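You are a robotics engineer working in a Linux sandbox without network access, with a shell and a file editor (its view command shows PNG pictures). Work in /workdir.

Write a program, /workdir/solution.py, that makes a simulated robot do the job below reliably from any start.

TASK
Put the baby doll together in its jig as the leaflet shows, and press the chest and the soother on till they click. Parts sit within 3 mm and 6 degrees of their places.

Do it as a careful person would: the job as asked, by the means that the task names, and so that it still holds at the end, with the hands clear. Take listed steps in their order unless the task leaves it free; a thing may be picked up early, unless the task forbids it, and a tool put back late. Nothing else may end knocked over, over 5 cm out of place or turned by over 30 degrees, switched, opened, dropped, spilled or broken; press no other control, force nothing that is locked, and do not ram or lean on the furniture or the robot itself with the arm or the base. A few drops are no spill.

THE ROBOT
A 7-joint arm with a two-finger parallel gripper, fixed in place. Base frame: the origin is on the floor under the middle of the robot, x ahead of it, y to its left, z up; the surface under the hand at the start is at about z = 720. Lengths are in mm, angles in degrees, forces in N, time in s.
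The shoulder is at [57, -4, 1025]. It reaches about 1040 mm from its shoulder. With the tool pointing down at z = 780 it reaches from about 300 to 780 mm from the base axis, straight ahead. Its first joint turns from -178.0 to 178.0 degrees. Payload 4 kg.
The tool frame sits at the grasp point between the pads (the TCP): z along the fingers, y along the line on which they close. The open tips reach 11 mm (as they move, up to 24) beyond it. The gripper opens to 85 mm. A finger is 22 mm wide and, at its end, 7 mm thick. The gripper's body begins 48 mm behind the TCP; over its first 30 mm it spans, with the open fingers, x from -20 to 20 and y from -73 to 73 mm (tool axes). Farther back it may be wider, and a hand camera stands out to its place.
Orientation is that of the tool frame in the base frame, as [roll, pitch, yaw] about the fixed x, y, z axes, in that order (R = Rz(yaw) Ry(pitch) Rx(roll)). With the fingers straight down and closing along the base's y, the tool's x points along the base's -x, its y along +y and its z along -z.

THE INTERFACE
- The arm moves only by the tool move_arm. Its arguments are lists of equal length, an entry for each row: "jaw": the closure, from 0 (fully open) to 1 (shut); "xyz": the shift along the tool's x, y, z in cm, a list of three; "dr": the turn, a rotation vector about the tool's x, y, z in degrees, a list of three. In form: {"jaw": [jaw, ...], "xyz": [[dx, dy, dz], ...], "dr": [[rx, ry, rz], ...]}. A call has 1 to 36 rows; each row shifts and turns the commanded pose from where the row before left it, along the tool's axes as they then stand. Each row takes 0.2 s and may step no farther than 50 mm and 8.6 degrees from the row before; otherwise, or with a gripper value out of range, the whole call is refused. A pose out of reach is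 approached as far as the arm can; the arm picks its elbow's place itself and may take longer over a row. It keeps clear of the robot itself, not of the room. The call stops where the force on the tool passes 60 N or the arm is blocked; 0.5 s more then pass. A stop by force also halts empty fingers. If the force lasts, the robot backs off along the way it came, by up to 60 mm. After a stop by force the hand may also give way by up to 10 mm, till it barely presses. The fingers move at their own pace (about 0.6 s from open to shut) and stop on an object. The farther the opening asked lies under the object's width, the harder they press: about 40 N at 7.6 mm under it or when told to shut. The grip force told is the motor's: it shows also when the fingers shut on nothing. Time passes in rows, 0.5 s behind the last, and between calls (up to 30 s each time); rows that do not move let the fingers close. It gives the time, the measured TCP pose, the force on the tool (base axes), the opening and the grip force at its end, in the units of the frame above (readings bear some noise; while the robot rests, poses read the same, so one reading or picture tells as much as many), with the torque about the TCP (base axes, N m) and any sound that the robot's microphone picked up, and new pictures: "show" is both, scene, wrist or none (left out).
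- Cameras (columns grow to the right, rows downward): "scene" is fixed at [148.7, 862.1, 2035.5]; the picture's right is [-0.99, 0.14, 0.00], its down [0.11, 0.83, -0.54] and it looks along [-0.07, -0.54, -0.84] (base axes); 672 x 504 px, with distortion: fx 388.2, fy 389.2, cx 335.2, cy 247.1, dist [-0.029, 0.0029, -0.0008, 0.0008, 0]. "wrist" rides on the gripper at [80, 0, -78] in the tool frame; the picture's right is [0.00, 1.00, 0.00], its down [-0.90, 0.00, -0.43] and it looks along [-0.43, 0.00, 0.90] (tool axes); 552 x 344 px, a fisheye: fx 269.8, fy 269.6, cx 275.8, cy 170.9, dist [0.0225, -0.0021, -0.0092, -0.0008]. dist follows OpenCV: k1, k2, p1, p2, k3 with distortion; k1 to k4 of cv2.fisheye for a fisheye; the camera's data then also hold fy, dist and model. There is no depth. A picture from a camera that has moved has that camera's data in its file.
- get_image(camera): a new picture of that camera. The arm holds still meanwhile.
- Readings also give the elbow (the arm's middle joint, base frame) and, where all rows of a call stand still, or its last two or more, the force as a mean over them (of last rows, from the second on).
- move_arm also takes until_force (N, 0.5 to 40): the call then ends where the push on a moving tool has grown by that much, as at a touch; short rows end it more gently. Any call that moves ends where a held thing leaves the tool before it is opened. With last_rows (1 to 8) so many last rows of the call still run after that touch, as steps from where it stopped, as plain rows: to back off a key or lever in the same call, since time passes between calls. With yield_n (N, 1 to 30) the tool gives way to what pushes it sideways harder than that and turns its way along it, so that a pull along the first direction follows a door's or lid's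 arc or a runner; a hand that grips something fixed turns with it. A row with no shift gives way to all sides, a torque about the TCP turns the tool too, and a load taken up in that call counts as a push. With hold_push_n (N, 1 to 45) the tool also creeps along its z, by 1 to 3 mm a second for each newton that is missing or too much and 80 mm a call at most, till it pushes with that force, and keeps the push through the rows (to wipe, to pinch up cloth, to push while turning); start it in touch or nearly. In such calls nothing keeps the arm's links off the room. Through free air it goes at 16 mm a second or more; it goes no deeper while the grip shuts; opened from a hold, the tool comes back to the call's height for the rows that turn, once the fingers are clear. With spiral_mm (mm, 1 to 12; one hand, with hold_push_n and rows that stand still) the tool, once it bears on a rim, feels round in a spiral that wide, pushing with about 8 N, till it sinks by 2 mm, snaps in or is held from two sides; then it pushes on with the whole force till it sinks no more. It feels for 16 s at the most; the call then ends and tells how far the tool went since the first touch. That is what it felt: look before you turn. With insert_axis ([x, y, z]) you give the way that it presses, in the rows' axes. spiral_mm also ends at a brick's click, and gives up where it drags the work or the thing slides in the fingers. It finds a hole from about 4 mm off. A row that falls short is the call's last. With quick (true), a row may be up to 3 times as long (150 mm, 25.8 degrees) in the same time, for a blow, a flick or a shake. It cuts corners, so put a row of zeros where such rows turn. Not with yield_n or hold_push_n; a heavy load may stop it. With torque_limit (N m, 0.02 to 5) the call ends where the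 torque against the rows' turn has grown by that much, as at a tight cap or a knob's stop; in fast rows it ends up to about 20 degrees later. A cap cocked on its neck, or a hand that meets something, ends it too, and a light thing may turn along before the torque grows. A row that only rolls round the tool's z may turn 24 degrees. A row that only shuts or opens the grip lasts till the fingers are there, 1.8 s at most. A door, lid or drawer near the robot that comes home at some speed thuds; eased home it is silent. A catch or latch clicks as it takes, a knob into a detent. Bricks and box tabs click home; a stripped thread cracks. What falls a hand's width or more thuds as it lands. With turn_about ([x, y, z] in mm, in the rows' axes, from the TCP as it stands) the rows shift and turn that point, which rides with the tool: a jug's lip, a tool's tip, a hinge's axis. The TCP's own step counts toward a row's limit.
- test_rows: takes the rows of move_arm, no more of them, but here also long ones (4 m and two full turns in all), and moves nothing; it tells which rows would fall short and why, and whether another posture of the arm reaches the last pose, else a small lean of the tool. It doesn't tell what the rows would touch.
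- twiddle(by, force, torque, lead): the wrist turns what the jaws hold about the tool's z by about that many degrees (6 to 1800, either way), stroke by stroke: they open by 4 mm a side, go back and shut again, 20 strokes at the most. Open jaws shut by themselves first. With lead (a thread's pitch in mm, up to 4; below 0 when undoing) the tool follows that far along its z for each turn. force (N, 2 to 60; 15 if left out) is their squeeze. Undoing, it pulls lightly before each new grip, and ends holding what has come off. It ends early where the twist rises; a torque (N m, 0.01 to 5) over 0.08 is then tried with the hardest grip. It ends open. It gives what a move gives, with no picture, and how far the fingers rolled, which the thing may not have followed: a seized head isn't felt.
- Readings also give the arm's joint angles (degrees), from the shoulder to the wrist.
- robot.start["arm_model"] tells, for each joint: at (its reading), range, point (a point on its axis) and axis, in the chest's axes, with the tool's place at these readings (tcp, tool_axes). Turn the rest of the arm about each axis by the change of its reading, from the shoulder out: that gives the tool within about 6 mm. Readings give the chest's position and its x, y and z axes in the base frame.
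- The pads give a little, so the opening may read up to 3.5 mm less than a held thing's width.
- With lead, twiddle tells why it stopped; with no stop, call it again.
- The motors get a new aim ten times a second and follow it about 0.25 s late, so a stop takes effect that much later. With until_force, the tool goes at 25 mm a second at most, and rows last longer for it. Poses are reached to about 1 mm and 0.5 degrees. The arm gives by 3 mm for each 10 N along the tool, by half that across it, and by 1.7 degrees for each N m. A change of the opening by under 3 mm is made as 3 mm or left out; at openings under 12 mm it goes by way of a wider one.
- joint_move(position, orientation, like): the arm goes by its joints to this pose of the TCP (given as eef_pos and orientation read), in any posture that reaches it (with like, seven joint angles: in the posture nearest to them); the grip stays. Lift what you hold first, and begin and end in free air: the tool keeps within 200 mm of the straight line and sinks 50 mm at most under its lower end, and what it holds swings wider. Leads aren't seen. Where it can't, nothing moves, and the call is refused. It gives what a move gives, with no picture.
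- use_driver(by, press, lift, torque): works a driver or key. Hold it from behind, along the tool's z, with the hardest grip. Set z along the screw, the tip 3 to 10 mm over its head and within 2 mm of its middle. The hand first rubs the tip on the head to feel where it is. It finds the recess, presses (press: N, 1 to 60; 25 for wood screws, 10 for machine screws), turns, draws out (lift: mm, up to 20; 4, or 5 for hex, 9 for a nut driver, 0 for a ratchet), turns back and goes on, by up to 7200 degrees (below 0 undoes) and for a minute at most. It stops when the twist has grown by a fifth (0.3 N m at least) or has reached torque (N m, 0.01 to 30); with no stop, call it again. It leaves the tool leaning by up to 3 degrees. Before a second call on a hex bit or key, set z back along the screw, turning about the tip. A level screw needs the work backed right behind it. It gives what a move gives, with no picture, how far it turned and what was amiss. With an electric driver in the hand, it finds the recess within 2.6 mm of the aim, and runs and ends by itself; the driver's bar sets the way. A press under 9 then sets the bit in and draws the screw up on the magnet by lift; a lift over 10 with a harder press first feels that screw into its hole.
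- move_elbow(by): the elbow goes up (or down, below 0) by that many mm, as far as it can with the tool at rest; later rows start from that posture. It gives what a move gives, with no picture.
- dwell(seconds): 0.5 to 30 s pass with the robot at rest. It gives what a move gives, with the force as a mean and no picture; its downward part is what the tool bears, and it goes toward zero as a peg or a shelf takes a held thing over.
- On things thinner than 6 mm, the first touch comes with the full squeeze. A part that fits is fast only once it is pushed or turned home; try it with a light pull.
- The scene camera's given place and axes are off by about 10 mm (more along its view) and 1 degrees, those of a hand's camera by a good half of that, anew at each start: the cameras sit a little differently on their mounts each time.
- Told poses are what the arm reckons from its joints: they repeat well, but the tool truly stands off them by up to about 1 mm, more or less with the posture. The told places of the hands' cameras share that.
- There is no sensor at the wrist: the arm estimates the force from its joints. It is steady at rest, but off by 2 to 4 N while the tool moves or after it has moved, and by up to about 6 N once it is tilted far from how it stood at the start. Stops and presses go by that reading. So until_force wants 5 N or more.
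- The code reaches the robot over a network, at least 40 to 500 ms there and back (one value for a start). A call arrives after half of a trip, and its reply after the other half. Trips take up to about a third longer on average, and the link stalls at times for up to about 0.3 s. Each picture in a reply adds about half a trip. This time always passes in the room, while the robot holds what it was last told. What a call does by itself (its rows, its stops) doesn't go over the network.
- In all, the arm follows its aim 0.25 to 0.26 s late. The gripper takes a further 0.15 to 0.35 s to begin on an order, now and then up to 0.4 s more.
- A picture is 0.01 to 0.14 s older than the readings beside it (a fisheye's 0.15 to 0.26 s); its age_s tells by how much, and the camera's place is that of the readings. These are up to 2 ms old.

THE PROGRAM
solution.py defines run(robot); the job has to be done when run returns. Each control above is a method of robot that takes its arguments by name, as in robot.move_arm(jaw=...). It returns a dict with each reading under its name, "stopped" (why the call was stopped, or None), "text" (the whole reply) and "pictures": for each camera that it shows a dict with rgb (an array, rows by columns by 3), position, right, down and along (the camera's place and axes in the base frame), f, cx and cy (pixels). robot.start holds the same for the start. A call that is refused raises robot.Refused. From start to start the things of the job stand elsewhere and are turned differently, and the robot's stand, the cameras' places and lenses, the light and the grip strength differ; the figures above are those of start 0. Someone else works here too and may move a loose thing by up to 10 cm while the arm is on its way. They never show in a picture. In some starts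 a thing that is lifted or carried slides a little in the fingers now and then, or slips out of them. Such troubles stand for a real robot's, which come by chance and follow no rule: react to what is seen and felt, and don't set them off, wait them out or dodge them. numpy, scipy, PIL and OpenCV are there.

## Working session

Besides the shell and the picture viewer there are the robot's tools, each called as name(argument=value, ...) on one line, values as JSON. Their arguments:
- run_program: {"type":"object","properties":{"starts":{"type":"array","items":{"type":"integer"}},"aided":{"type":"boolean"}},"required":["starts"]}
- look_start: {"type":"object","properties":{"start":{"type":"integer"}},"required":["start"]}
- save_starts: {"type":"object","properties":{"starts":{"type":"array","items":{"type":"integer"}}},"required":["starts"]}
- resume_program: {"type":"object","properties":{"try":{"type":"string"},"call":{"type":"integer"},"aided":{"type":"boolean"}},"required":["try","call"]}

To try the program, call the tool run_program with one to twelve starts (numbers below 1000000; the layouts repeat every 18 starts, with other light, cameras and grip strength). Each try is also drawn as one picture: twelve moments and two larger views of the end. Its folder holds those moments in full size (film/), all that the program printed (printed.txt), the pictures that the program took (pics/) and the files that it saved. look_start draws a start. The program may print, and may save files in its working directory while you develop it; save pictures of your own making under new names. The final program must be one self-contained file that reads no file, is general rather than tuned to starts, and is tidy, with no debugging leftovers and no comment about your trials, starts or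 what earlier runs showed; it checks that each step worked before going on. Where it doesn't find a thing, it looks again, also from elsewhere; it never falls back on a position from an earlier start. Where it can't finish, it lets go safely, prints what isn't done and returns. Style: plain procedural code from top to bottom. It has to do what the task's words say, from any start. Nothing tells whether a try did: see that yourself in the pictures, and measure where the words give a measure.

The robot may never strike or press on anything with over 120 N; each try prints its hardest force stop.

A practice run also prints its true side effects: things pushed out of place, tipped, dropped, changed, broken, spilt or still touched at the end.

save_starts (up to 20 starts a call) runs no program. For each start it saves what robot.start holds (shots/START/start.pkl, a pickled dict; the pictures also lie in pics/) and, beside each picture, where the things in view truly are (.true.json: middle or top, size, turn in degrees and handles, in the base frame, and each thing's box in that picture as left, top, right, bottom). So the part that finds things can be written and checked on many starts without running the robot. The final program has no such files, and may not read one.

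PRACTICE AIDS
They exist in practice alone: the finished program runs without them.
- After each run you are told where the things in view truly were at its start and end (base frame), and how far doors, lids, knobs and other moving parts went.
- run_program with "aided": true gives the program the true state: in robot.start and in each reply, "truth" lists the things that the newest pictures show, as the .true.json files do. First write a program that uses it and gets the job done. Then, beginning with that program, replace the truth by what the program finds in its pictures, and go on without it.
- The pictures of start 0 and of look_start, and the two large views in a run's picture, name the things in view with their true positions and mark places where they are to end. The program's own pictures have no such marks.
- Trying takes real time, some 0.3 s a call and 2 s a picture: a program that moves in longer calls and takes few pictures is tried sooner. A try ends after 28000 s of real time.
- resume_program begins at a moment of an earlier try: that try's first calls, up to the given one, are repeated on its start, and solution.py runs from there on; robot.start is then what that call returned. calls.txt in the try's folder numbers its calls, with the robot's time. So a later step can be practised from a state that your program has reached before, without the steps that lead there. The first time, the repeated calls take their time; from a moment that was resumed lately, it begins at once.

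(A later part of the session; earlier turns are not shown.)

```bash
cd /workdir && wc -l src/*.py && cat src/1_shapes.py
```

```text
  264 src/1_shapes.py
  298 src/2_vision.py
  238 src/3_motion.py
   94 src/4_space.py
  124 src/5_looking.py
  117 src/6_finding.py
  150 src/7_planning.py
  133 src/8_handling.py
   42 src/9_run.py
 1460 total
"""Put the baby doll together in its jig, in the order of the leaflet.

The parts and the jig are described as sets of convex, coloured pieces. Their
outlines are fitted to the edges in the wrist camera's pictures, on the table,
in the fingers and in the doll. Lengths are in mm, angles in degrees.

The jig's frame lies on the table under the middle pad: x runs to the doll's
feet, y to its left, z up. Each part's frame is parallel to it once in place.
"""
from functools import lru_cache
from itertools import product
from types import SimpleNamespace

import cv2
import numpy as np
from scipy.spatial import ConvexHull
from scipy.spatial.transform import Rotation

world = SimpleNamespace()


# ---------------------------------------------------------------- geometry

X_AXIS, Y_AXIS, Z_AXIS = np.eye(3)


def unit(v):
    v = np.asarray(v, float)
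    return v / np.maximum(np.linalg.norm(v, axis=-1, keepdims=True), 1e-9)


def wrap(angle):
    return (angle + 180) % 360 - 180


def frame(position=(0, 0, 0), turn=(0, 0, 0)):
    """A 4 x 4 pose from a position and a rotation vector."""
    pose = np.eye(4)
    pose[:3, :3] = cv2.Rodrigues(np.radians(np.asarray(turn, float)))[0]
    pose[:3, 3] = position
    return pose


def inverse(pose):
    back = np.eye(4)
    back[:3, :3] = pose[:3, :3].T
    back[:3, 3] = -pose[:3, 3] @ pose[:3, :3]
    return back


def apply(pose, points):
    return np.asarray(points, float) @ pose[:3, :3].T + pose[:3, 3]


def turn_of(pose):
    return Rotation.from_matrix(pose[:3, :3]).as_rotvec(degrees=True)


def shifted(pose, step):
    return frame(step) @ pose


def raised(pose, height):
    return shifted(pose, (0, 0, height))


def turned(pose, turn, pivot):
    return frame(pivot, turn) @ frame(-np.asarray(pivot)) @ pose


def turn_between(a, b):
    """The shortest turn that takes the direction a to the direction b."""
    axis = np.cross(a, b)
    return unit(axis) * np.degrees(np.arctan2(np.linalg.norm(axis), np.dot(a, b)))


def angle_between(a, b):
    return float(np.degrees(np.arccos(np.clip(np.dot(a, b), -1, 1))))


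# ------------------------------------------------------------------ shapes

def box(x0, x1, y0, y1, z0, z1):
    return np.array(list(product((x0, x1), (y0, y1), (z0, z1))), float)


def ball(centre, radii, count=200):
    k = np.arange(count) + 0.5
    z, angle = 1 - 2 * k / count, k * np.pi * (3 - 5 ** 0.5)
    ring = np.sqrt(1 - z * z)
    return np.add(centre, np.c_[ring * np.cos(angle), ring * np.sin(angle), z] * radii)


def lathe(origin, axis, *profile):
    """Circles round an axis, each given as (distance along it, radius)."""
    axis = unit(axis)
    u = unit(np.cross(axis, (0.3, 0.5, 0.8)))
    angle = np.linspace(0, 2 * np.pi, 32, endpoint=False)
    circle = np.outer(np.cos(angle), u) + np.outer(np.sin(angle), np.cross(axis, u))
    return np.vstack([origin + axis * along + circle * radius for along, radius in profile])


def corner(*profile):
    """A rounded corner of the doll's trunk, given as (height, radius) pairs."""
    angle = np.radians(np.linspace(0, 90, 7))
    return np.vstack([np.c_[27.8 + r * np.cos(angle), 18.8 + r * np.sin(angle), np.full(7, z)]
                      for z, r in profile])


def left_and_right(points):
    return [points, points * (1, -1, 1)]


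def all_corners(points):
    return left_and_right(points) + left_and_right(points * (-1, 1, 1))


def piece(colour, *clouds):
    """The convex hull of point clouds, with the planes that bound it."""
    points = np.vstack(clouds)
    hull = ConvexHull(points)
    points = points[hull.vertices]
    planes = np.unique(hull.equations.round(4), axis=0)
    if len(planes) > 120:
        normals = np.vstack([ball((0, 0, 0), 1, 110), np.eye(3), -np.eye(3)])
        planes = np.c_[normals, -(points @ normals.T).max(0)]
    centre = (points.min(0) + points.max(0)) / 2
    return SimpleNamespace(colour=colour, points=points, planes=planes, centre=centre,
                           radius=np.linalg.norm(points - centre, axis=1).max())


def pieces(colour, clouds):
    return [piece(colour, cloud) for cloud in clouds]


def peg(height, axis, colour):
    origin = np.array((0, 0, height))
    return [piece(colour, lathe(origin, axis, (0, 6.3), (2, 6.3))),
            piece(colour, lathe(origin, axis, (2, 4), (13, 4)))]


def jig_shape():
    return ([piece("wood", box(-111.3, 127.1, -85.2, 85.2, 0, 4.6)),
             piece("pad", box(-29.8, 29.8, -21.9, 21.9, 4.6, 11.9)),
             piece("pad", box(-91.7, -51.9, -15.9, 15.9, 4.6, 6.2))]
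            + pieces("pad", left_and_right(box(-65.6, -8.2, 35.2, 77.6, 4.6, 18.5)))
            + pieces("pad", left_and_right(box(46.1, 121.5, 3.1, 41.8, 4.6, 15.5)))
            + pieces("fence", left_and_right(box(-1, 22, 30, 33, 4.6, 17)))
            + pieces("fence", [box(39, 42, -20, 20, 4.6, 17), box(-42, -39, -20, 20, 4.6, 17)])
            + pieces("clamp", [box(-132, -111, -12, 12, 0, 7), box(127, 148, -12, 12, 0, 7)]))


def back_shape():
    walls = [box(-27.8, 27.8, 25.5, 28.8, 4, 11.5), box(-17.3, 27.8, 25.5, 28.8, 11.5, 19.7),
             box(-28.5, -26.2, 25.5, 28.8, 11.5, 19.7), box(-37.8, -34.5, 4.5, 18.8, 11.5, 19.7),
             box(-8.5, 3, 22.2, 24.5, 3, 24), box(-33.1, -30.9, 9.2, 16.7, 3, 24)]
    ends = [box(-37.8, -34.5, -18.8, 18.8, 4, 11.5), box(34.5, 37.8, -18.8, 18.8, 4, 11.5),
            box(34.5, 37.8, -9.5, 9.5, 11.5, 19.7), box(31.4, 33.6, -5, 5, 3, 24)]
    rings = [lathe(np.array((x, y, 0)), Z_AXIS, (10.3, r), (10.6, r))
             for x, y, r in ((-12.2, 0, 15.5), (15.2, 11.3, 10.5), (15.2, -11.3, 10.5))]
    return ([piece("green", *all_corners(corner((0.5, 6), (1.7, 8.8), (4.5, 10))))]
            + pieces("green", all_corners(corner((4, 10), (19, 10), (19.7, 9.4), (19.7, 6.7))))
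            + pieces("green", [w for wall in walls for w in left_and_right(wall)] + ends)
            + pieces("ring", rings))


def chest_shape():
    lid = corner((0, 9.9), (11.6, 9.9), (13.4, 9.3), (14.8, 7.3), (15.6, 3.8))
    collar = lathe(np.zeros(3), Z_AXIS, (15.5, 1), (15.8, 1)) * (9.3, 10.2, 1) + (-26.2, 10, 0)
    buttons = [lathe(np.array((x, 0, 0)), Z_AXIS, (15.5, 2.8), (16.5, 2.8)) for x in (-9.1, 4.9, 18.8)]
    return [piece("green", *all_corners(lid))] + pieces("cream", left_and_right(collar) + buttons)


def right_leg_shape():
    hip, cuff = np.array((20.8, -0.1, 12)), np.array((39.9, -9, 10.5))
    knee = ball((49.2, -13, 10), 10.1)
    return peg(12, X_AXIS, "green") + [
        piece("green", ball(hip, 12.2), lathe(cuff, cuff - hip, (0, 11.05))),
        piece("skin", knee, lathe(cuff, cuff - hip, (0, 10.8))),
        piece("skin", knee, ball((77.7, -8.8, 7.3), 7.1)),
        piece("cream", ball((77.2, -9, 7.7), 7.9), ball((80.3, -10.1, 23.4), 7.3))]


def right_arm_shape():
    return peg(9, -Y_AXIS, "green") + [
        piece("green", ball((0, -17.8, 9), 9.2), ball((0.9, -30.3, 8.7), 9.1)),
        piece("skin", ball((2, -39.4, 8), 8.2), ball((-31.4, -46, 5.6), 5.2)),
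        piece("skin", ball((-32.4, -44.3, 7.3), (6.4, 7, 7.1)), ball((-29.9, -39, 8.6), 4.2),
              ball((-36, -40.4, 10.4), 2.8), ball((-36.3, -48.4, 10.7), 2.5))]


def head_shape():
    skull = np.vstack([ball((-44.2, 0, 26.7), (29.5, 26.4, 28.6), 700),
                       ball((-43.5, 0, 35.3), (25, 22.5, 20.7), 400),
                       ball((-29, 0, 33.5), (18.7, 20.8, 20.5), 400)])
    skull[:, 2] = np.maximum(skull[:, 2], 0)
    neck = lathe(np.array((0, 0, 21.3)), -X_AXIS, (8.5, 9.2), (18, 10.8))
    bumps = (left_and_right(ball((-29.3, 9.7, 42), 10.6))
             + left_and_right(ball((-37.5, 26.5, 25.7), (6.8, 2.5, 4.4), 100))
             + [ball((-35.7, 0, 55.3), 3.2, 60)])
    lips = lathe(np.array((-25.5, 0, 0)), Z_AXIS, (54, 5), (54.9, 5), (55.5, 4.2))
    return peg(21.3, -X_AXIS, "skin") + pieces("skin", [skull, neck] + bumps) + [piece("lips", lips)]


def upright(colour, *profile):
    return piece(colour, lathe(np.zeros(3), Z_AXIS, *profile))


def mirrored(shape):
    return [piece(p.colour, p.points * (1, -1, 1)) for p in shape]


SHAPES = {
    "jig": jig_shape(),
    "back": back_shape(),
    "weight": [upright("steel", (25, 8), (26, 7)), upright("mirror", (0, 7), (1, 8), (25, 8))],
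    "drum": [upright("red", (0, 12), (1, 12.9), (25, 12.9), (26, 12))],
    "right leg": right_leg_shape(),
    "left leg": mirrored(right_leg_shape()),
    "right arm": right_arm_shape(),
    "left arm": mirrored(right_arm_shape()),
    "head": head_shape(),
    "chest": chest_shape(),
    "soother": [upright("pink", (0.2, 2.1), (4, 2.2)), upright("pink", (3.9, 5), (5.1, 6.9), (6.5, 7)),
                upright("pink", (6, 6), (15, 5.8), (16, 5))],
}
POINTS = {kind: np.vstack([p.points for p in shape]) for kind, shape in SHAPES.items()}
MIDDLE = {kind: (points.min(0) + points.max(0)) / 2 for kind, points in POINTS.items()}
RADIUS = {kind: np.linalg.norm(points - MIDDLE[kind], axis=1).max() for kind, points in POINTS.items()}
ROUND = ("weight", "drum", "soother")


def body(kind, pose):
    return SimpleNamespace(kind=kind, shape=SHAPES[kind], pose=pose, level=False, placed=False, views=[])


def middle(thing):
    return apply(thing.pose, MIDDLE[thing.kind])


def tilt_of(pose):
    return angle_between(pose[:3, 2], Z_AXIS)


def tip_reach(width):
    """How far the finger tips reach beyond the TCP at an opening."""
    return np.sqrt(57.5 ** 2 - (width / 2 - 5.5) ** 2) - 33.3


@lru_cache(maxsize=None)
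def hand_shape(width):
    """The gripper and its camera in the tool's frame."""
    y, z = width / 2, tip_reach(width)
    finger = [box(-11, 11, y, y + 7.5, z - 37.5, z),
              np.vstack([box(-8.5, 8.5, y + 6, y + 13, z - 8, z - 7),
                         box(-13.5, 13.5, y + 6, y + 26, z - 39, z - 38)]),
              np.vstack([box(-19.5, 19.5, y + 2, y + 38, z - 46, z - 38), box(-19.5, 19.5, 8, 73, -79, -62)])]
    housing = [box(-20, 20, -42, 42, -79, -48), lathe(np.zeros(3), -Z_AXIS, (78, 42), (260, 48)),
               box(40, 103, -25, 25, -120, -84)]
    return pieces("hand", [c for cloud in finger for c in left_and_right(cloud)] + housing)


# The fully open finger pads as they look from the camera.
OPEN_PADS = pieces("hand", left_and_right(box(-10.9, 8.5, 42.6, 49, -26, 11.7)))
```

```bash
cd /workdir && cat src/2_vision.py src/3_motion.py
```

```text
# ---------------------------------------------------------------- pictures

# Hues as log(red / green), log(blue / green) and their spread, with the table's blue as reference.
HUES = {"table": (-0.235, 0.235, 0.09), "green": (-0.36, -0.05, 0.14), "skin": (0.18, -0.11, 0.11),
        "wood": (0.26, -0.27, 0.12), "pad": (0.0, -0.01, 0.08), "cream": (0.0, -0.01, 0.09),
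        "steel": (0.0, 0.0, 0.13), "red": (0.85, -0.1, 0.3), "pink": (0.42, 0.16, 0.18), "lips": (0.48, 0.0, 0.17)}
PALETTE = ("table", "wood", "fence", "pad", "clamp", "green", "ring", "skin", "cream", "lips", "red", "pink",
           "mirror", "steel", "hand")
UNFITTED = ("fence", "clamp", "hand")


def hue_of(rgb):
    log = np.log(np.maximum(rgb, 0) + 6)
    return log[..., 0] - log[..., 1], log[..., 2] - log[..., 1]


def likeness(hue, colour):
    a, b, spread = HUES[colour]
    return 1 / (1 + (((hue[0] - a) ** 2 + (hue[1] - b) ** 2) / (1.5 * spread ** 2)) ** 2)


def white_balance(rgb):
    """Gains for the channels that give the table, the bluest large surface, its reference hue."""
    hues = np.stack(hue_of(cv2.blur(rgb, (4, 4))[::4, ::4].astype(float)), -1).reshape(-1, 2)
    blueness = hues[:, 1] - hues[:, 0]
    centre = np.median(hues[blueness > np.percentile(blueness, 75)], axis=0)
    for _ in range(4):
        centre = np.median(hues[np.argsort(np.linalg.norm(hues - centre, axis=1))[:len(hues) // 4]], axis=0)
    red, blue = np.exp(HUES["table"][:2] - centre)
    return np.float32((red, 1, blue))


def tool_of(reply):
    pose = frame(reply["eef_pos"])
    pose[:3, :3] = Rotation.from_euler("xyz", reply["orientation"], degrees=True).as_matrix()
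    return pose


def keep_picture(reply):
    picture = SimpleNamespace(image=reply["pictures"]["wrist"]["rgb"] * world.gains,
                              tool=tool_of(reply), width=reply["width"], mapped=False, hand=None)
    world.pictures = world.pictures[-59:] + [picture]
    return picture


def told_mount(reply):
    """The wrist camera's pose on the tool, as the robot tells it."""
    data = reply["pictures"]["wrist"]
    camera = frame(data["position"])
    camera[:3, :3] = Rotation.from_matrix(np.c_[data["right"], data["down"], data["along"]]).as_matrix()
    return inverse(tool_of(reply)) @ camera


def camera_of(picture):
    return picture.tool @ world.mount


def hand_in(picture):
    return SimpleNamespace(kind="hand", shape=hand_shape(round(picture.width))[:-2], pose=picture.tool)


def pixels(rays):
    """Where rays, given in the camera's axes, fall in the fisheye picture."""
    lens = world.lens
    side = np.hypot(rays[..., 0], rays[..., 1]) + 1e-9
    angle = np.arctan2(side, rays[..., 2])
    scale = angle * np.polyval([*lens["dist"][::-1], 1], np.minimum(angle, 1.3) ** 2) / side
    return np.stack([lens["f"] * rays[..., 0] * scale + lens["cx"],
                     lens["fy"] * rays[..., 1] * scale + lens["cy"]], -1).astype(np.float32)


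def ray_of(picture, pixel):
    lens = world.lens
    flat = (np.asarray(pixel) - (lens["cx"], lens["cy"])) / (lens["f"], lens["fy"])
    angle = bent = np.linalg.norm(flat)
    for _ in range(8):
        angle = bent / np.polyval([*lens["dist"][::-1], 1], angle ** 2)
    return camera_of(picture)[:3, :3] @ np.r_[unit(flat) * np.sin(angle), np.cos(angle)]


def project(picture, points):
    return pixels(apply(inverse(camera_of(picture)), points))


def in_view(uv, border=6):
    height, width = world.lens["rgb"].shape[:2]
    u, v = uv[..., 0], uv[..., 1]
    return ((u > border) & (u < width - border) & (v > border) & (v < height - border)
            & (np.hypot(u - width / 2, v - height / 2) < 0.52 * width - border))


def sample(image, uv, method=cv2.INTER_LINEAR):
    """Read an image at pixel positions that are laid out in any array."""
    flat = uv.reshape(-1, 2)
    table = np.resize(flat, (len(flat) // 1000 + 1, 1000, 2))
    values = cv2.remap(image, table, None, method)
    return values.reshape(-1, *image.shape[2:])[:len(flat)].reshape(*uv.shape[:-1], *image.shape[2:])


# ----------------------------------------------------- fitting of outlines

def depths(part, eye, rays):
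    """How far rays from the eye go until they enter a piece; infinite where they miss it."""
    result = np.full(len(rays), np.inf)
    offset = part.centre - eye
    near = offset @ offset - (rays @ offset) ** 2 < part.radius ** 2
    if near.any():
        slope = rays[near] @ part.planes[:, :3].T
        t = -(part.planes[:, :3] @ eye + part.planes[:, 3]) / np.where(slope == 0, 1e-9, slope)
        enter, leave = np.where(slope < 0, t, -np.inf).max(1), np.where(slope >= 0, t, np.inf).min(1)
        result[near] = np.where((enter < leave) & (enter > 0), enter, np.inf)
    return result


def rim(part, eye, spacing):
    """Points on a piece's outline as seen from the eye, with their outward normals."""
    offsets = part.points - eye
    ahead = unit(part.centre - eye)
    u = unit(np.cross(ahead, (0.3, 0.5, 0.8)))
    flat = np.c_[offsets @ u, offsets @ np.cross(ahead, u)] / np.maximum(offsets @ ahead, 1)[:, None]
    first = cv2.convexHull(flat.astype(np.float32), returnPoints=False)[:, 0]
    second = np.roll(first, -1)
    ends = np.r_[0, np.cumsum(np.linalg.norm(flat[second] - flat[first], axis=1))] * world.lens["f"]
    along = np.arange(spacing / 2, min(ends[-1], 4000), spacing)
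    k = np.searchsorted(ends, along) - 1
    a, b = offsets[first[k]], offsets[second[k]]
    share = ((along - ends[k]) / (ends[k + 1] - ends[k]))[:, None]
    normals = unit(np.cross(a, b))
    return eye + a + (b - a) * share, -normals * np.sign(normals @ ahead)[:, None]


def outline(thing, picture, others, spacing):
    """The visible outline of a body: points, normals and the colour inside."""
    camera = camera_of(picture)
    eye = camera[:3, 3]
    own_eye = apply(inverse(thing.pose), eye)
    seen = [p for p in thing.shape if p.colour not in UNFITTED]
    rims = [rim(p, own_eye, spacing) for p in seen]
    owner = np.concatenate([np.full(len(r[0]), id(p)) for p, r in zip(seen, rims)])
    colours = np.concatenate([np.full(len(r[0]), p.colour, "U8") for p, r in zip(seen, rims)])
    points = apply(thing.pose, np.vstack([r[0] for r in rims]))
    normals = np.vstack([r[1] for r in rims]) @ thing.pose[:3, :3].T
    distance = np.linalg.norm(points - eye, axis=1)
    rays = (points - eye) / distance[:, None]
    keep = in_view(pixels(rays @ camera[:3, :3]))
    for other in [thing, hand_in(picture)] + [o for o in others if o is not thing]:
        local_eye = apply(inverse(other.pose), eye)
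        for margin in (0.3, 2.5) if other is thing else (-1, 2.5):
            k = np.flatnonzero(keep)
            local = (rays[k] + normals[k] * margin / world.lens["f"]) @ other.pose[:3, :3]
            for part in other.shape:
                depth = depths(part, local_eye, local)
                hit = np.flatnonzero(np.isfinite(depth))
                j = k[hit]
                hidden = (depth[hit] < distance[j] - 0.3) | (colours[j] == part.colour)
                keep[j[hidden & ((owner[j] != id(part)) | (other is not thing))]] = False
    return points[keep], normals[keep], colours[keep]


def profiles(picture, points, normals, steps):
    """The picture's colours across an outline, at steps given in pixels."""
    camera = camera_of(picture)
    rays = unit(points - camera[:3, 3])[:, None] + normals[:, None] * steps[:, None] / world.lens["f"]
    return sample(picture.image, pixels(rays @ camera[:3, :3]), cv2.INTER_CUBIC)


def boundary(profile, colours, inner, outer):
    """How much the colours at inner and outer steps look like a piece's boundary, from 0 to 1."""
    result = np.zeros(profile[:, inner, 0].shape)
    for colour in set(colours):
        rows = profile[colours == colour]
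        if colour == "mirror":
            value = 0.5
        elif colour == "ring":
            value = np.clip(4 * (rows[:, inner, 1] / (rows[:, outer, 1] + 5) - 1), 0, 1)
        else:
            like = likeness(hue_of(rows), colour)
            value = like[:, inner] * (1 - (0.6 if colour == "steel" else 0.9) * like[:, outer])
        result[colours == colour] = value
    return result


def find_edges(picture, points, normals, colours, span):
    """For each outline point, how many pixels further out the picture has its edge (NaN: nowhere)."""
    if not len(points):
        return np.zeros(0)
    steps = np.arange(-span - 3, span + 3.1, 0.5)
    profile = profiles(picture, points, normals, steps)
    change = profile[:, 2:] - profile[:, :-2]
    grey = change.mean(-1, keepdims=True)
    slope = cv2.blur(np.sqrt(grey[..., 0] ** 2 + 4 * ((change - grey) ** 2).mean(-1)), (3, 1))
    before, peak, after = slope[:, 3:-5], slope[:, 4:-4], slope[:, 5:-3]
    gate = boundary(profile, colours, slice(2, -8), slice(9, -1))
    gate[(peak < before) | (peak <= after) | (peak < 4) | (gate < 0.2)] = 0
    steps = steps[5:-5]
    best = np.arange(len(points)), (np.minimum(peak, 25) * gate / (1 + (steps / span) ** 2)).argmax(1)
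    bend = np.minimum(before[best] - 2 * peak[best] + after[best], -1e-6)
    return np.where(gate[best] > 0, steps[best[1]] + 0.25 * (before[best] - after[best]) / bend, np.nan)


def robust_step(rates, gaps, span, stiffness, drift):
    """The change of parameters that closes the gaps, against a spring that is stretched by drift."""
    found = np.isfinite(gaps)
    rates, gaps = rates[found], gaps[found]
    step = np.zeros(len(drift))
    for scale in (span, span / 2, span / 4, span / 5, span / 5):
        weighted = rates.T / (1 + ((gaps - rates @ step) / scale) ** 2)
        step = np.linalg.solve(weighted @ rates + stiffness, weighted @ gaps - stiffness @ drift)
    return step


def edge_rates(points, normals, eye, pivot):
    """Pixels by which outline points move per mm of shift and per degree of turn about the pivot."""
    scale = world.lens["f"] / np.linalg.norm(points - eye, axis=1)[:, None]
    return np.c_[normals, np.radians(np.cross(points - pivot, normals))] * scale


def fit(thing, pictures, slack, others=(), spans=(7, 4, 2.5, 2), axes=np.eye(3), spacing=2.0):
    """Move a body onto its edges in the pictures; gives the share of its outline that matches.

    slack tells how far it is likely to be off: three shifts and three turns along the given axes.
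    """
    basis = np.kron(np.eye(2), axes)
    stiffness = basis @ np.diag(1 / np.square(slack)) @ basis.T
    drift = np.zeros(6)
    for span in spans:
        pivot, rates, gaps = middle(thing), [], []
        for picture in pictures:
            points, normals, colours = outline(thing, picture, others, spacing)
            gaps.append(find_edges(picture, points, normals, colours, span))
            rates.append(edge_rates(points, normals, camera_of(picture)[:3, 3], pivot))
        rates, gaps = np.vstack(rates), np.concatenate(gaps)
        step = robust_step(rates, gaps, span, stiffness, drift)
        thing.pose = shifted(turned(thing.pose, step[3:], pivot), step[:3])
        drift += step
    return np.sum(abs(gaps - rates @ step) < 1.0) / max(len(gaps), 12)


def finger_edges(picture):
    """Outline points on the inner sides and the ends of the fully open finger pads."""
    rims = [rim(pad, world.mount[:3, 3], 2.0) for pad in OPEN_PADS]
    points, normals = (np.vstack(arrays) for arrays in zip(*rims))
    keep = (points[:, 2] > -14) & (abs(points[:, 1]) < np.where(points[:, 2] > 11.5, 48, 43)) & (picture.width > 84)
    return apply(picture.tool, points[keep]), normals[keep] @ picture.tool[:3, :3].T, np.full(keep.sum(), "steel")


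def calibrate(pictures, spans):
    """Fit the jig's pose and the camera's true seat on the tool to the edges of jig and fingers."""
    stiffness = np.diag(1 / np.square([50, 50, 20, 0.002, 0.002, 20, 6, 6, 6, 1, 1, 1]))
    drift = np.zeros(12)
    for span in spans:
        pivot, rates, gaps = middle(world.jig), [], []
        for picture in pictures:
            eye, to_tool = camera_of(picture)[:3, 3], np.kron(np.eye(2), picture.tool[:3, :3])
            for on_jig, (points, normals, colours) in enumerate((finger_edges(picture),
                                                                 outline(world.jig, picture, world.parts, 4.0))):
                gaps.append(find_edges(picture, points, normals, colours, span if on_jig else 2 * span))
                rates.append(np.c_[on_jig * edge_rates(points, normals, eye, pivot),
                                   -edge_rates(points, normals, eye, eye) @ to_tool])
        rates, gaps = np.vstack(rates), np.concatenate(gaps)
        step = robust_step(rates, gaps, span, stiffness, drift)
        world.jig.pose = shifted(turned(world.jig.pose, step[3:6], pivot), step[:3])
        world.mount = shifted(turned(world.mount, step[9:], world.mount[:3, 3]), step[6:9])
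        drift += step
    return np.sum(abs(gaps - rates @ step) < 1.0) / max(len(gaps), 100)


def stencil(picture, things, margin=0):
    """For each pixel the colour's index in PALETTE of the body that it shows; 0 where there is none."""
    camera = camera_of(picture)
    drawn = []
    for thing in things:
        eye = apply(inverse(thing.pose), camera[:3, 3])
        for part in thing.shape:
            points = apply(thing.pose, rim(part, eye, 4.0)[0])
            if len(points) > 2:
                drawn.append((points[:, 2].max(), PALETTE.index(part.colour), project(picture, points)))
    mask = np.zeros(picture.image.shape[:2], np.uint8)
    for _, index, uv in sorted(drawn, key=lambda d: d[0]):
        cv2.fillPoly(mask, [np.round(uv * 8).astype(np.int32)], index, shift=3)
    return cv2.dilate(mask, np.ones((2 * margin + 1,) * 2, np.uint8))


def hidden_by_hand(picture):
    if picture.hand is None:
        picture.hand = stencil(picture, [hand_in(picture)], 4) > 0
    return picture.hand


def shares(picture):
    """For each colour, how likely each pixel is to show it."""
    hue = hue_of(cv2.GaussianBlur(picture.image, (0, 0), 0.7))
    likes = {colour: likeness(hue, colour) for colour in ("table", "green", "skin", "wood", "pad", "red", "pink")}
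    total = sum(like ** 2 for like in likes.values()) + 0.03
    share = {colour: np.float32(like ** 2 / total) for colour, like in likes.items()}
    return {**share, **{colour: np.float32(likeness(hue, colour)) for colour in ("steel", "lips")}}


# --------------------------------------------------------------- the arm

TOOL_DOWN = frame(turn=(180, 0, 0))
TRAVEL_HEIGHT, TRAVEL_RADIUS = 135, 710


def tool_pose(position, heading, lean=0.0):
    """The tool with its camera towards the heading; a positive lean lifts the camera's side."""
    return frame(position, (0, 0, heading)) @ TOOL_DOWN @ frame(turn=(0, lean, 0))


def heading_and_tilt(pose):
    tilt = turn_between(-Z_AXIS, pose[:3, 2])
    side = frame(turn=-tilt)[:3, :3] @ pose[:3, 0]
    return np.degrees(np.arctan2(side[1], side[0])), tilt


def azimuth(point):
    x, y = (point - world.arm.points[0])[:2]
    return np.degrees(np.arctan2(y, x))


def read_arm(reply):
    model = reply["arm_model"]
    chest = frame(reply["chest position"])
    chest[:3, :3] = np.transpose(reply["chest axes"])
    tool = frame(model["tcp"])
    tool[:3, :3] = np.transpose(model["tool_axes"])
    points, tool = apply(chest, model["point"]), chest @ tool
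    links = np.linalg.norm(points[3] - points[1]) + np.linalg.norm(points[5] - points[3])
    return SimpleNamespace(home=np.array(model["at"]), limits=np.array(model["range"]), points=points,
                           axes=unit(model["axis"]) @ chest[:3, :3].T, tool=tool, links=links,
                           wrist=apply(inverse(tool), points[5]))


def forward(joints):
    """The tool's pose at these joint angles, and the arm's Jacobian."""
    arm = world.arm
    turn, shift, axes, points = np.eye(3), np.zeros(3), np.zeros((7, 3)), np.zeros((7, 3))
    for k, angle in enumerate(np.radians(joints - arm.home)):
        axes[k], points[k] = turn @ arm.axes[k], turn @ arm.points[k] + shift
        turn = turn @ cv2.Rodrigues(arm.axes[k] * angle)[0]
        shift = points[k] - turn @ arm.points[k]
    pose = frame(shift)
    pose[:3, :3] = turn
    pose = pose @ arm.tool
    return pose, np.vstack([np.cross(axes, pose[:3, 3] - points).T / 300, axes.T])


def within_reach(pose, share=0.985):
    return np.linalg.norm(apply(pose, world.arm.wrist) - world.arm.points[1]) < share * world.arm.links


def follow(joints, path, room=5.0):
    """The joint angles after the tool has gone along a path; None if it nears a limit or a singularity."""
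    for goal in path:
        if joints is None or not within_reach(goal, 0.99):
            return None
        before = joints
        for _ in range(2):
            pose, jacobian = forward(joints)
            error = np.r_[(goal - pose)[:3, 3] / 300, cv2.Rodrigues(goal[:3, :3] @ pose[:3, :3].T)[0][:, 0]]
            solved = np.linalg.solve(jacobian @ jacobian.T + 1e-5 * np.eye(6), error)
            joints = joints + np.degrees(jacobian.T @ solved)
        low, high = world.arm.limits.T
        if min((joints - low).min(), (high - joints).min()) < room or abs(joints - before).max() > 25:
            return None
    return joints


def line(start, end, laps=0, step=30.0, turn_from=0.0):
    """Poses on the straight way. laps adds full turns; the turn begins after the share turn_from."""
    (first, first_tilt), (last, last_tilt) = heading_and_tilt(start), heading_and_tilt(end)
    swing, way = wrap(last - first) + 360 * laps, (end - start)[:3, 3]
    turning = abs(swing) / (1 - turn_from) + np.linalg.norm(last_tilt - first_tilt)
    count = int(max(np.linalg.norm(way) / step, turning / 7.5)) + 1
    return [frame(start[:3, 3] + way * s, first_tilt + (last_tilt - first_tilt) * s)
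            @ tool_pose((0, 0, 0), first + swing * max(s - turn_from, 0) / (1 - turn_from))
            for s in np.arange(1, count + 1) / count]


def laps_between(joints, start, end):
    """The ways round that the last joint may allow, the shorter first."""
    swing = wrap(heading_and_tilt(end)[0] - heading_and_tilt(start)[0])
    final = joints[6] + swing - wrap(azimuth(end[:3, 3]) - azimuth(start[:3, 3]))
    return [laps for laps in (0, -int(np.sign(swing))) if abs(final + 360 * laps) < 215]


def postures(pose):
    """Joint angles that hold the tool at the pose, with the elbow on top or swung to a side."""
    bearing = azimuth(pose[:3, 3])
    roll = wrap(heading_and_tilt(pose)[0] - bearing)
    for swivel in (0, 35, -35):
        seed = np.array((bearing + 0.6 * swivel, 48, swivel, 75, -0.8 * swivel, 58,
                         np.clip(roll + 0.8 * swivel, -150, 150)))
        joints = follow(seed, line(forward(seed)[0], pose, step=45), room=7)
        if joints is not None:
            yield joints


def awkward(joints):
    """Whether the elbow has swung far to a side or the wrist has flipped."""
    return abs(joints[2]) > 75 or abs(joints[4]) > 100


def joints_now():
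    return np.array(world.reply["joint angles"])


def tool_now():
    return tool_of(world.reply)


def table_height():
    return world.jig.pose[2, 3]


def send(path, width=None, rest=0, **options):
    """Run the tool through poses. Rows build on the commanded pose, which world.aim keeps track of."""
    if width is not None:
        world.jaw = float(np.clip(1 - width / 85, 0, 1))
    poses = [world.aim] + list(path)
    rows = [inverse(a) @ b for a, b in zip(poses, poses[1:])] + [np.eye(4)] * rest
    for first in range(0, len(rows), 36):
        batch = rows[first:first + 36]
        world.reply = world.robot.move_arm(jaw=[world.jaw] * len(batch),
                                           xyz=[(row[:3, 3] / 10).tolist() for row in batch],
                                           dr=[turn_of(row).tolist() for row in batch], **options)
        if world.reply["stopped"]:
            world.aim = tool_now()
            if "until_force" in options and "changed by as much" in world.reply["stopped"]:
                way = unit((poses[-1] - poses[0])[:3, 3])
                world.aim = shifted(poses[-1], way * (way @ (world.aim - poses[-1])[:3, 3]))
            return False
    world.aim = poses[-1]
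    return True


def move(pose, step=30.0, **options):
    return send(line(world.aim, pose, step=step), **options)


def set_opening(width):
    send([], width, rest=4)


def trim_aim():
    """In free air the tool stands at its commanded pose, but for the joints' friction."""
    error = tool_now() @ inverse(world.aim)
    offset = (tool_now() - world.aim)[:3, 3]
    if np.linalg.norm(offset) > 1.8 or np.linalg.norm(turn_of(error)) > 0.6:
        world.aim = tool_now()
    else:
        world.aim = shifted(world.aim, 0.3 * offset)


def take_picture():
    """A picture with the arm at rest."""
    send([], rest=1, show="wrist")
    trim_aim()
    return keep_picture(world.reply)


def outward(point):
    return unit((point - world.arm.points[0]) * (1, 1, 0))


def drawn_in(pose):
    """The pose, moved towards the robot as far as its reach requires."""
    for _ in range(60):
        if within_reach(pose, 0.98):
            break
        pose = shifted(pose, -5 * outward(pose[:3, 3]))
    return pose


def overhead(pose):
    """The pose at travel height and well within the arm's sweep."""
    beyond = np.linalg.norm((pose[:3, 3] - world.arm.points[0])[:2]) - TRAVEL_RADIUS
    pose = shifted(pose, -max(beyond, 0) * outward(pose[:3, 3]))
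    return drawn_in(raised(pose, max(table_height() + TRAVEL_HEIGHT - pose[2, 3], 0)))


def way_to(start, joints, pose):
    """A path for the empty hand over everything on the table, and the joint angles at its end."""
    first, last = overhead(start), overhead(pose)
    for laps in laps_between(joints, first, last):
        path = line(start, first, step=40) + line(first, last, laps, step=45) + line(last, pose)
        end = follow(joints, path, room=3)
        if end is not None:
            return path, end
    return None, None


def ways_of_standing(pose):
    """Joint angles for a pose: those that the present posture leads to, then others."""
    joints = way_to(world.aim, joints_now(), pose)[1]
    if joints is not None and not awkward(joints):
        yield joints
    yield from postures(pose)


def change_posture(pose, joints):
    """Take up another posture, high over the near side of the table, from which the pose is reached."""
    def station(tool):
        bearing = np.radians(azimuth(pose[:3, 3]))
        spot = world.arm.points[0] + 500 * np.array((np.cos(bearing), np.sin(bearing), 0))
        return tool_pose((*spot[:2], table_height() + 230), heading_and_tilt(tool)[0])

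    move(overhead(world.aim), step=40)
    retreat = line(world.aim, station(world.aim), step=45)
    while retreat and follow(joints_now(), retreat, room=1) is None:
        retreat.pop()
    send(retreat)
    goal = station(pose)
    like = follow(joints, line(pose, overhead(pose)) + line(overhead(pose), goal), room=-20)
    like = next(postures(goal), joints) if like is None else like
    euler = Rotation.from_matrix(goal[:3, :3]).as_euler("xyz", degrees=True)
    try:
        world.reply = world.robot.joint_move(position=goal[:3, 3].tolist(), orientation=euler.tolist(),
                                             like=np.clip(like, *world.arm.limits.T).tolist())
    except world.robot.Refused:
        return
    world.aim = tool_now()


def travel(pose, joints, width):
    """Take the empty hand to a pose, in about the posture given; tells whether it got there."""
    trim_aim()
    path, end = way_to(world.aim, joints_now(), pose)
    if path is None or abs(end - joints).max() > 15:
        change_posture(pose, joints)
        path, end = way_to(world.aim, joints_now(), pose)
    if path is None or not send(path, width):
        return False
    return np.linalg.norm((tool_now() - pose)[:3, 3]) < 8
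```

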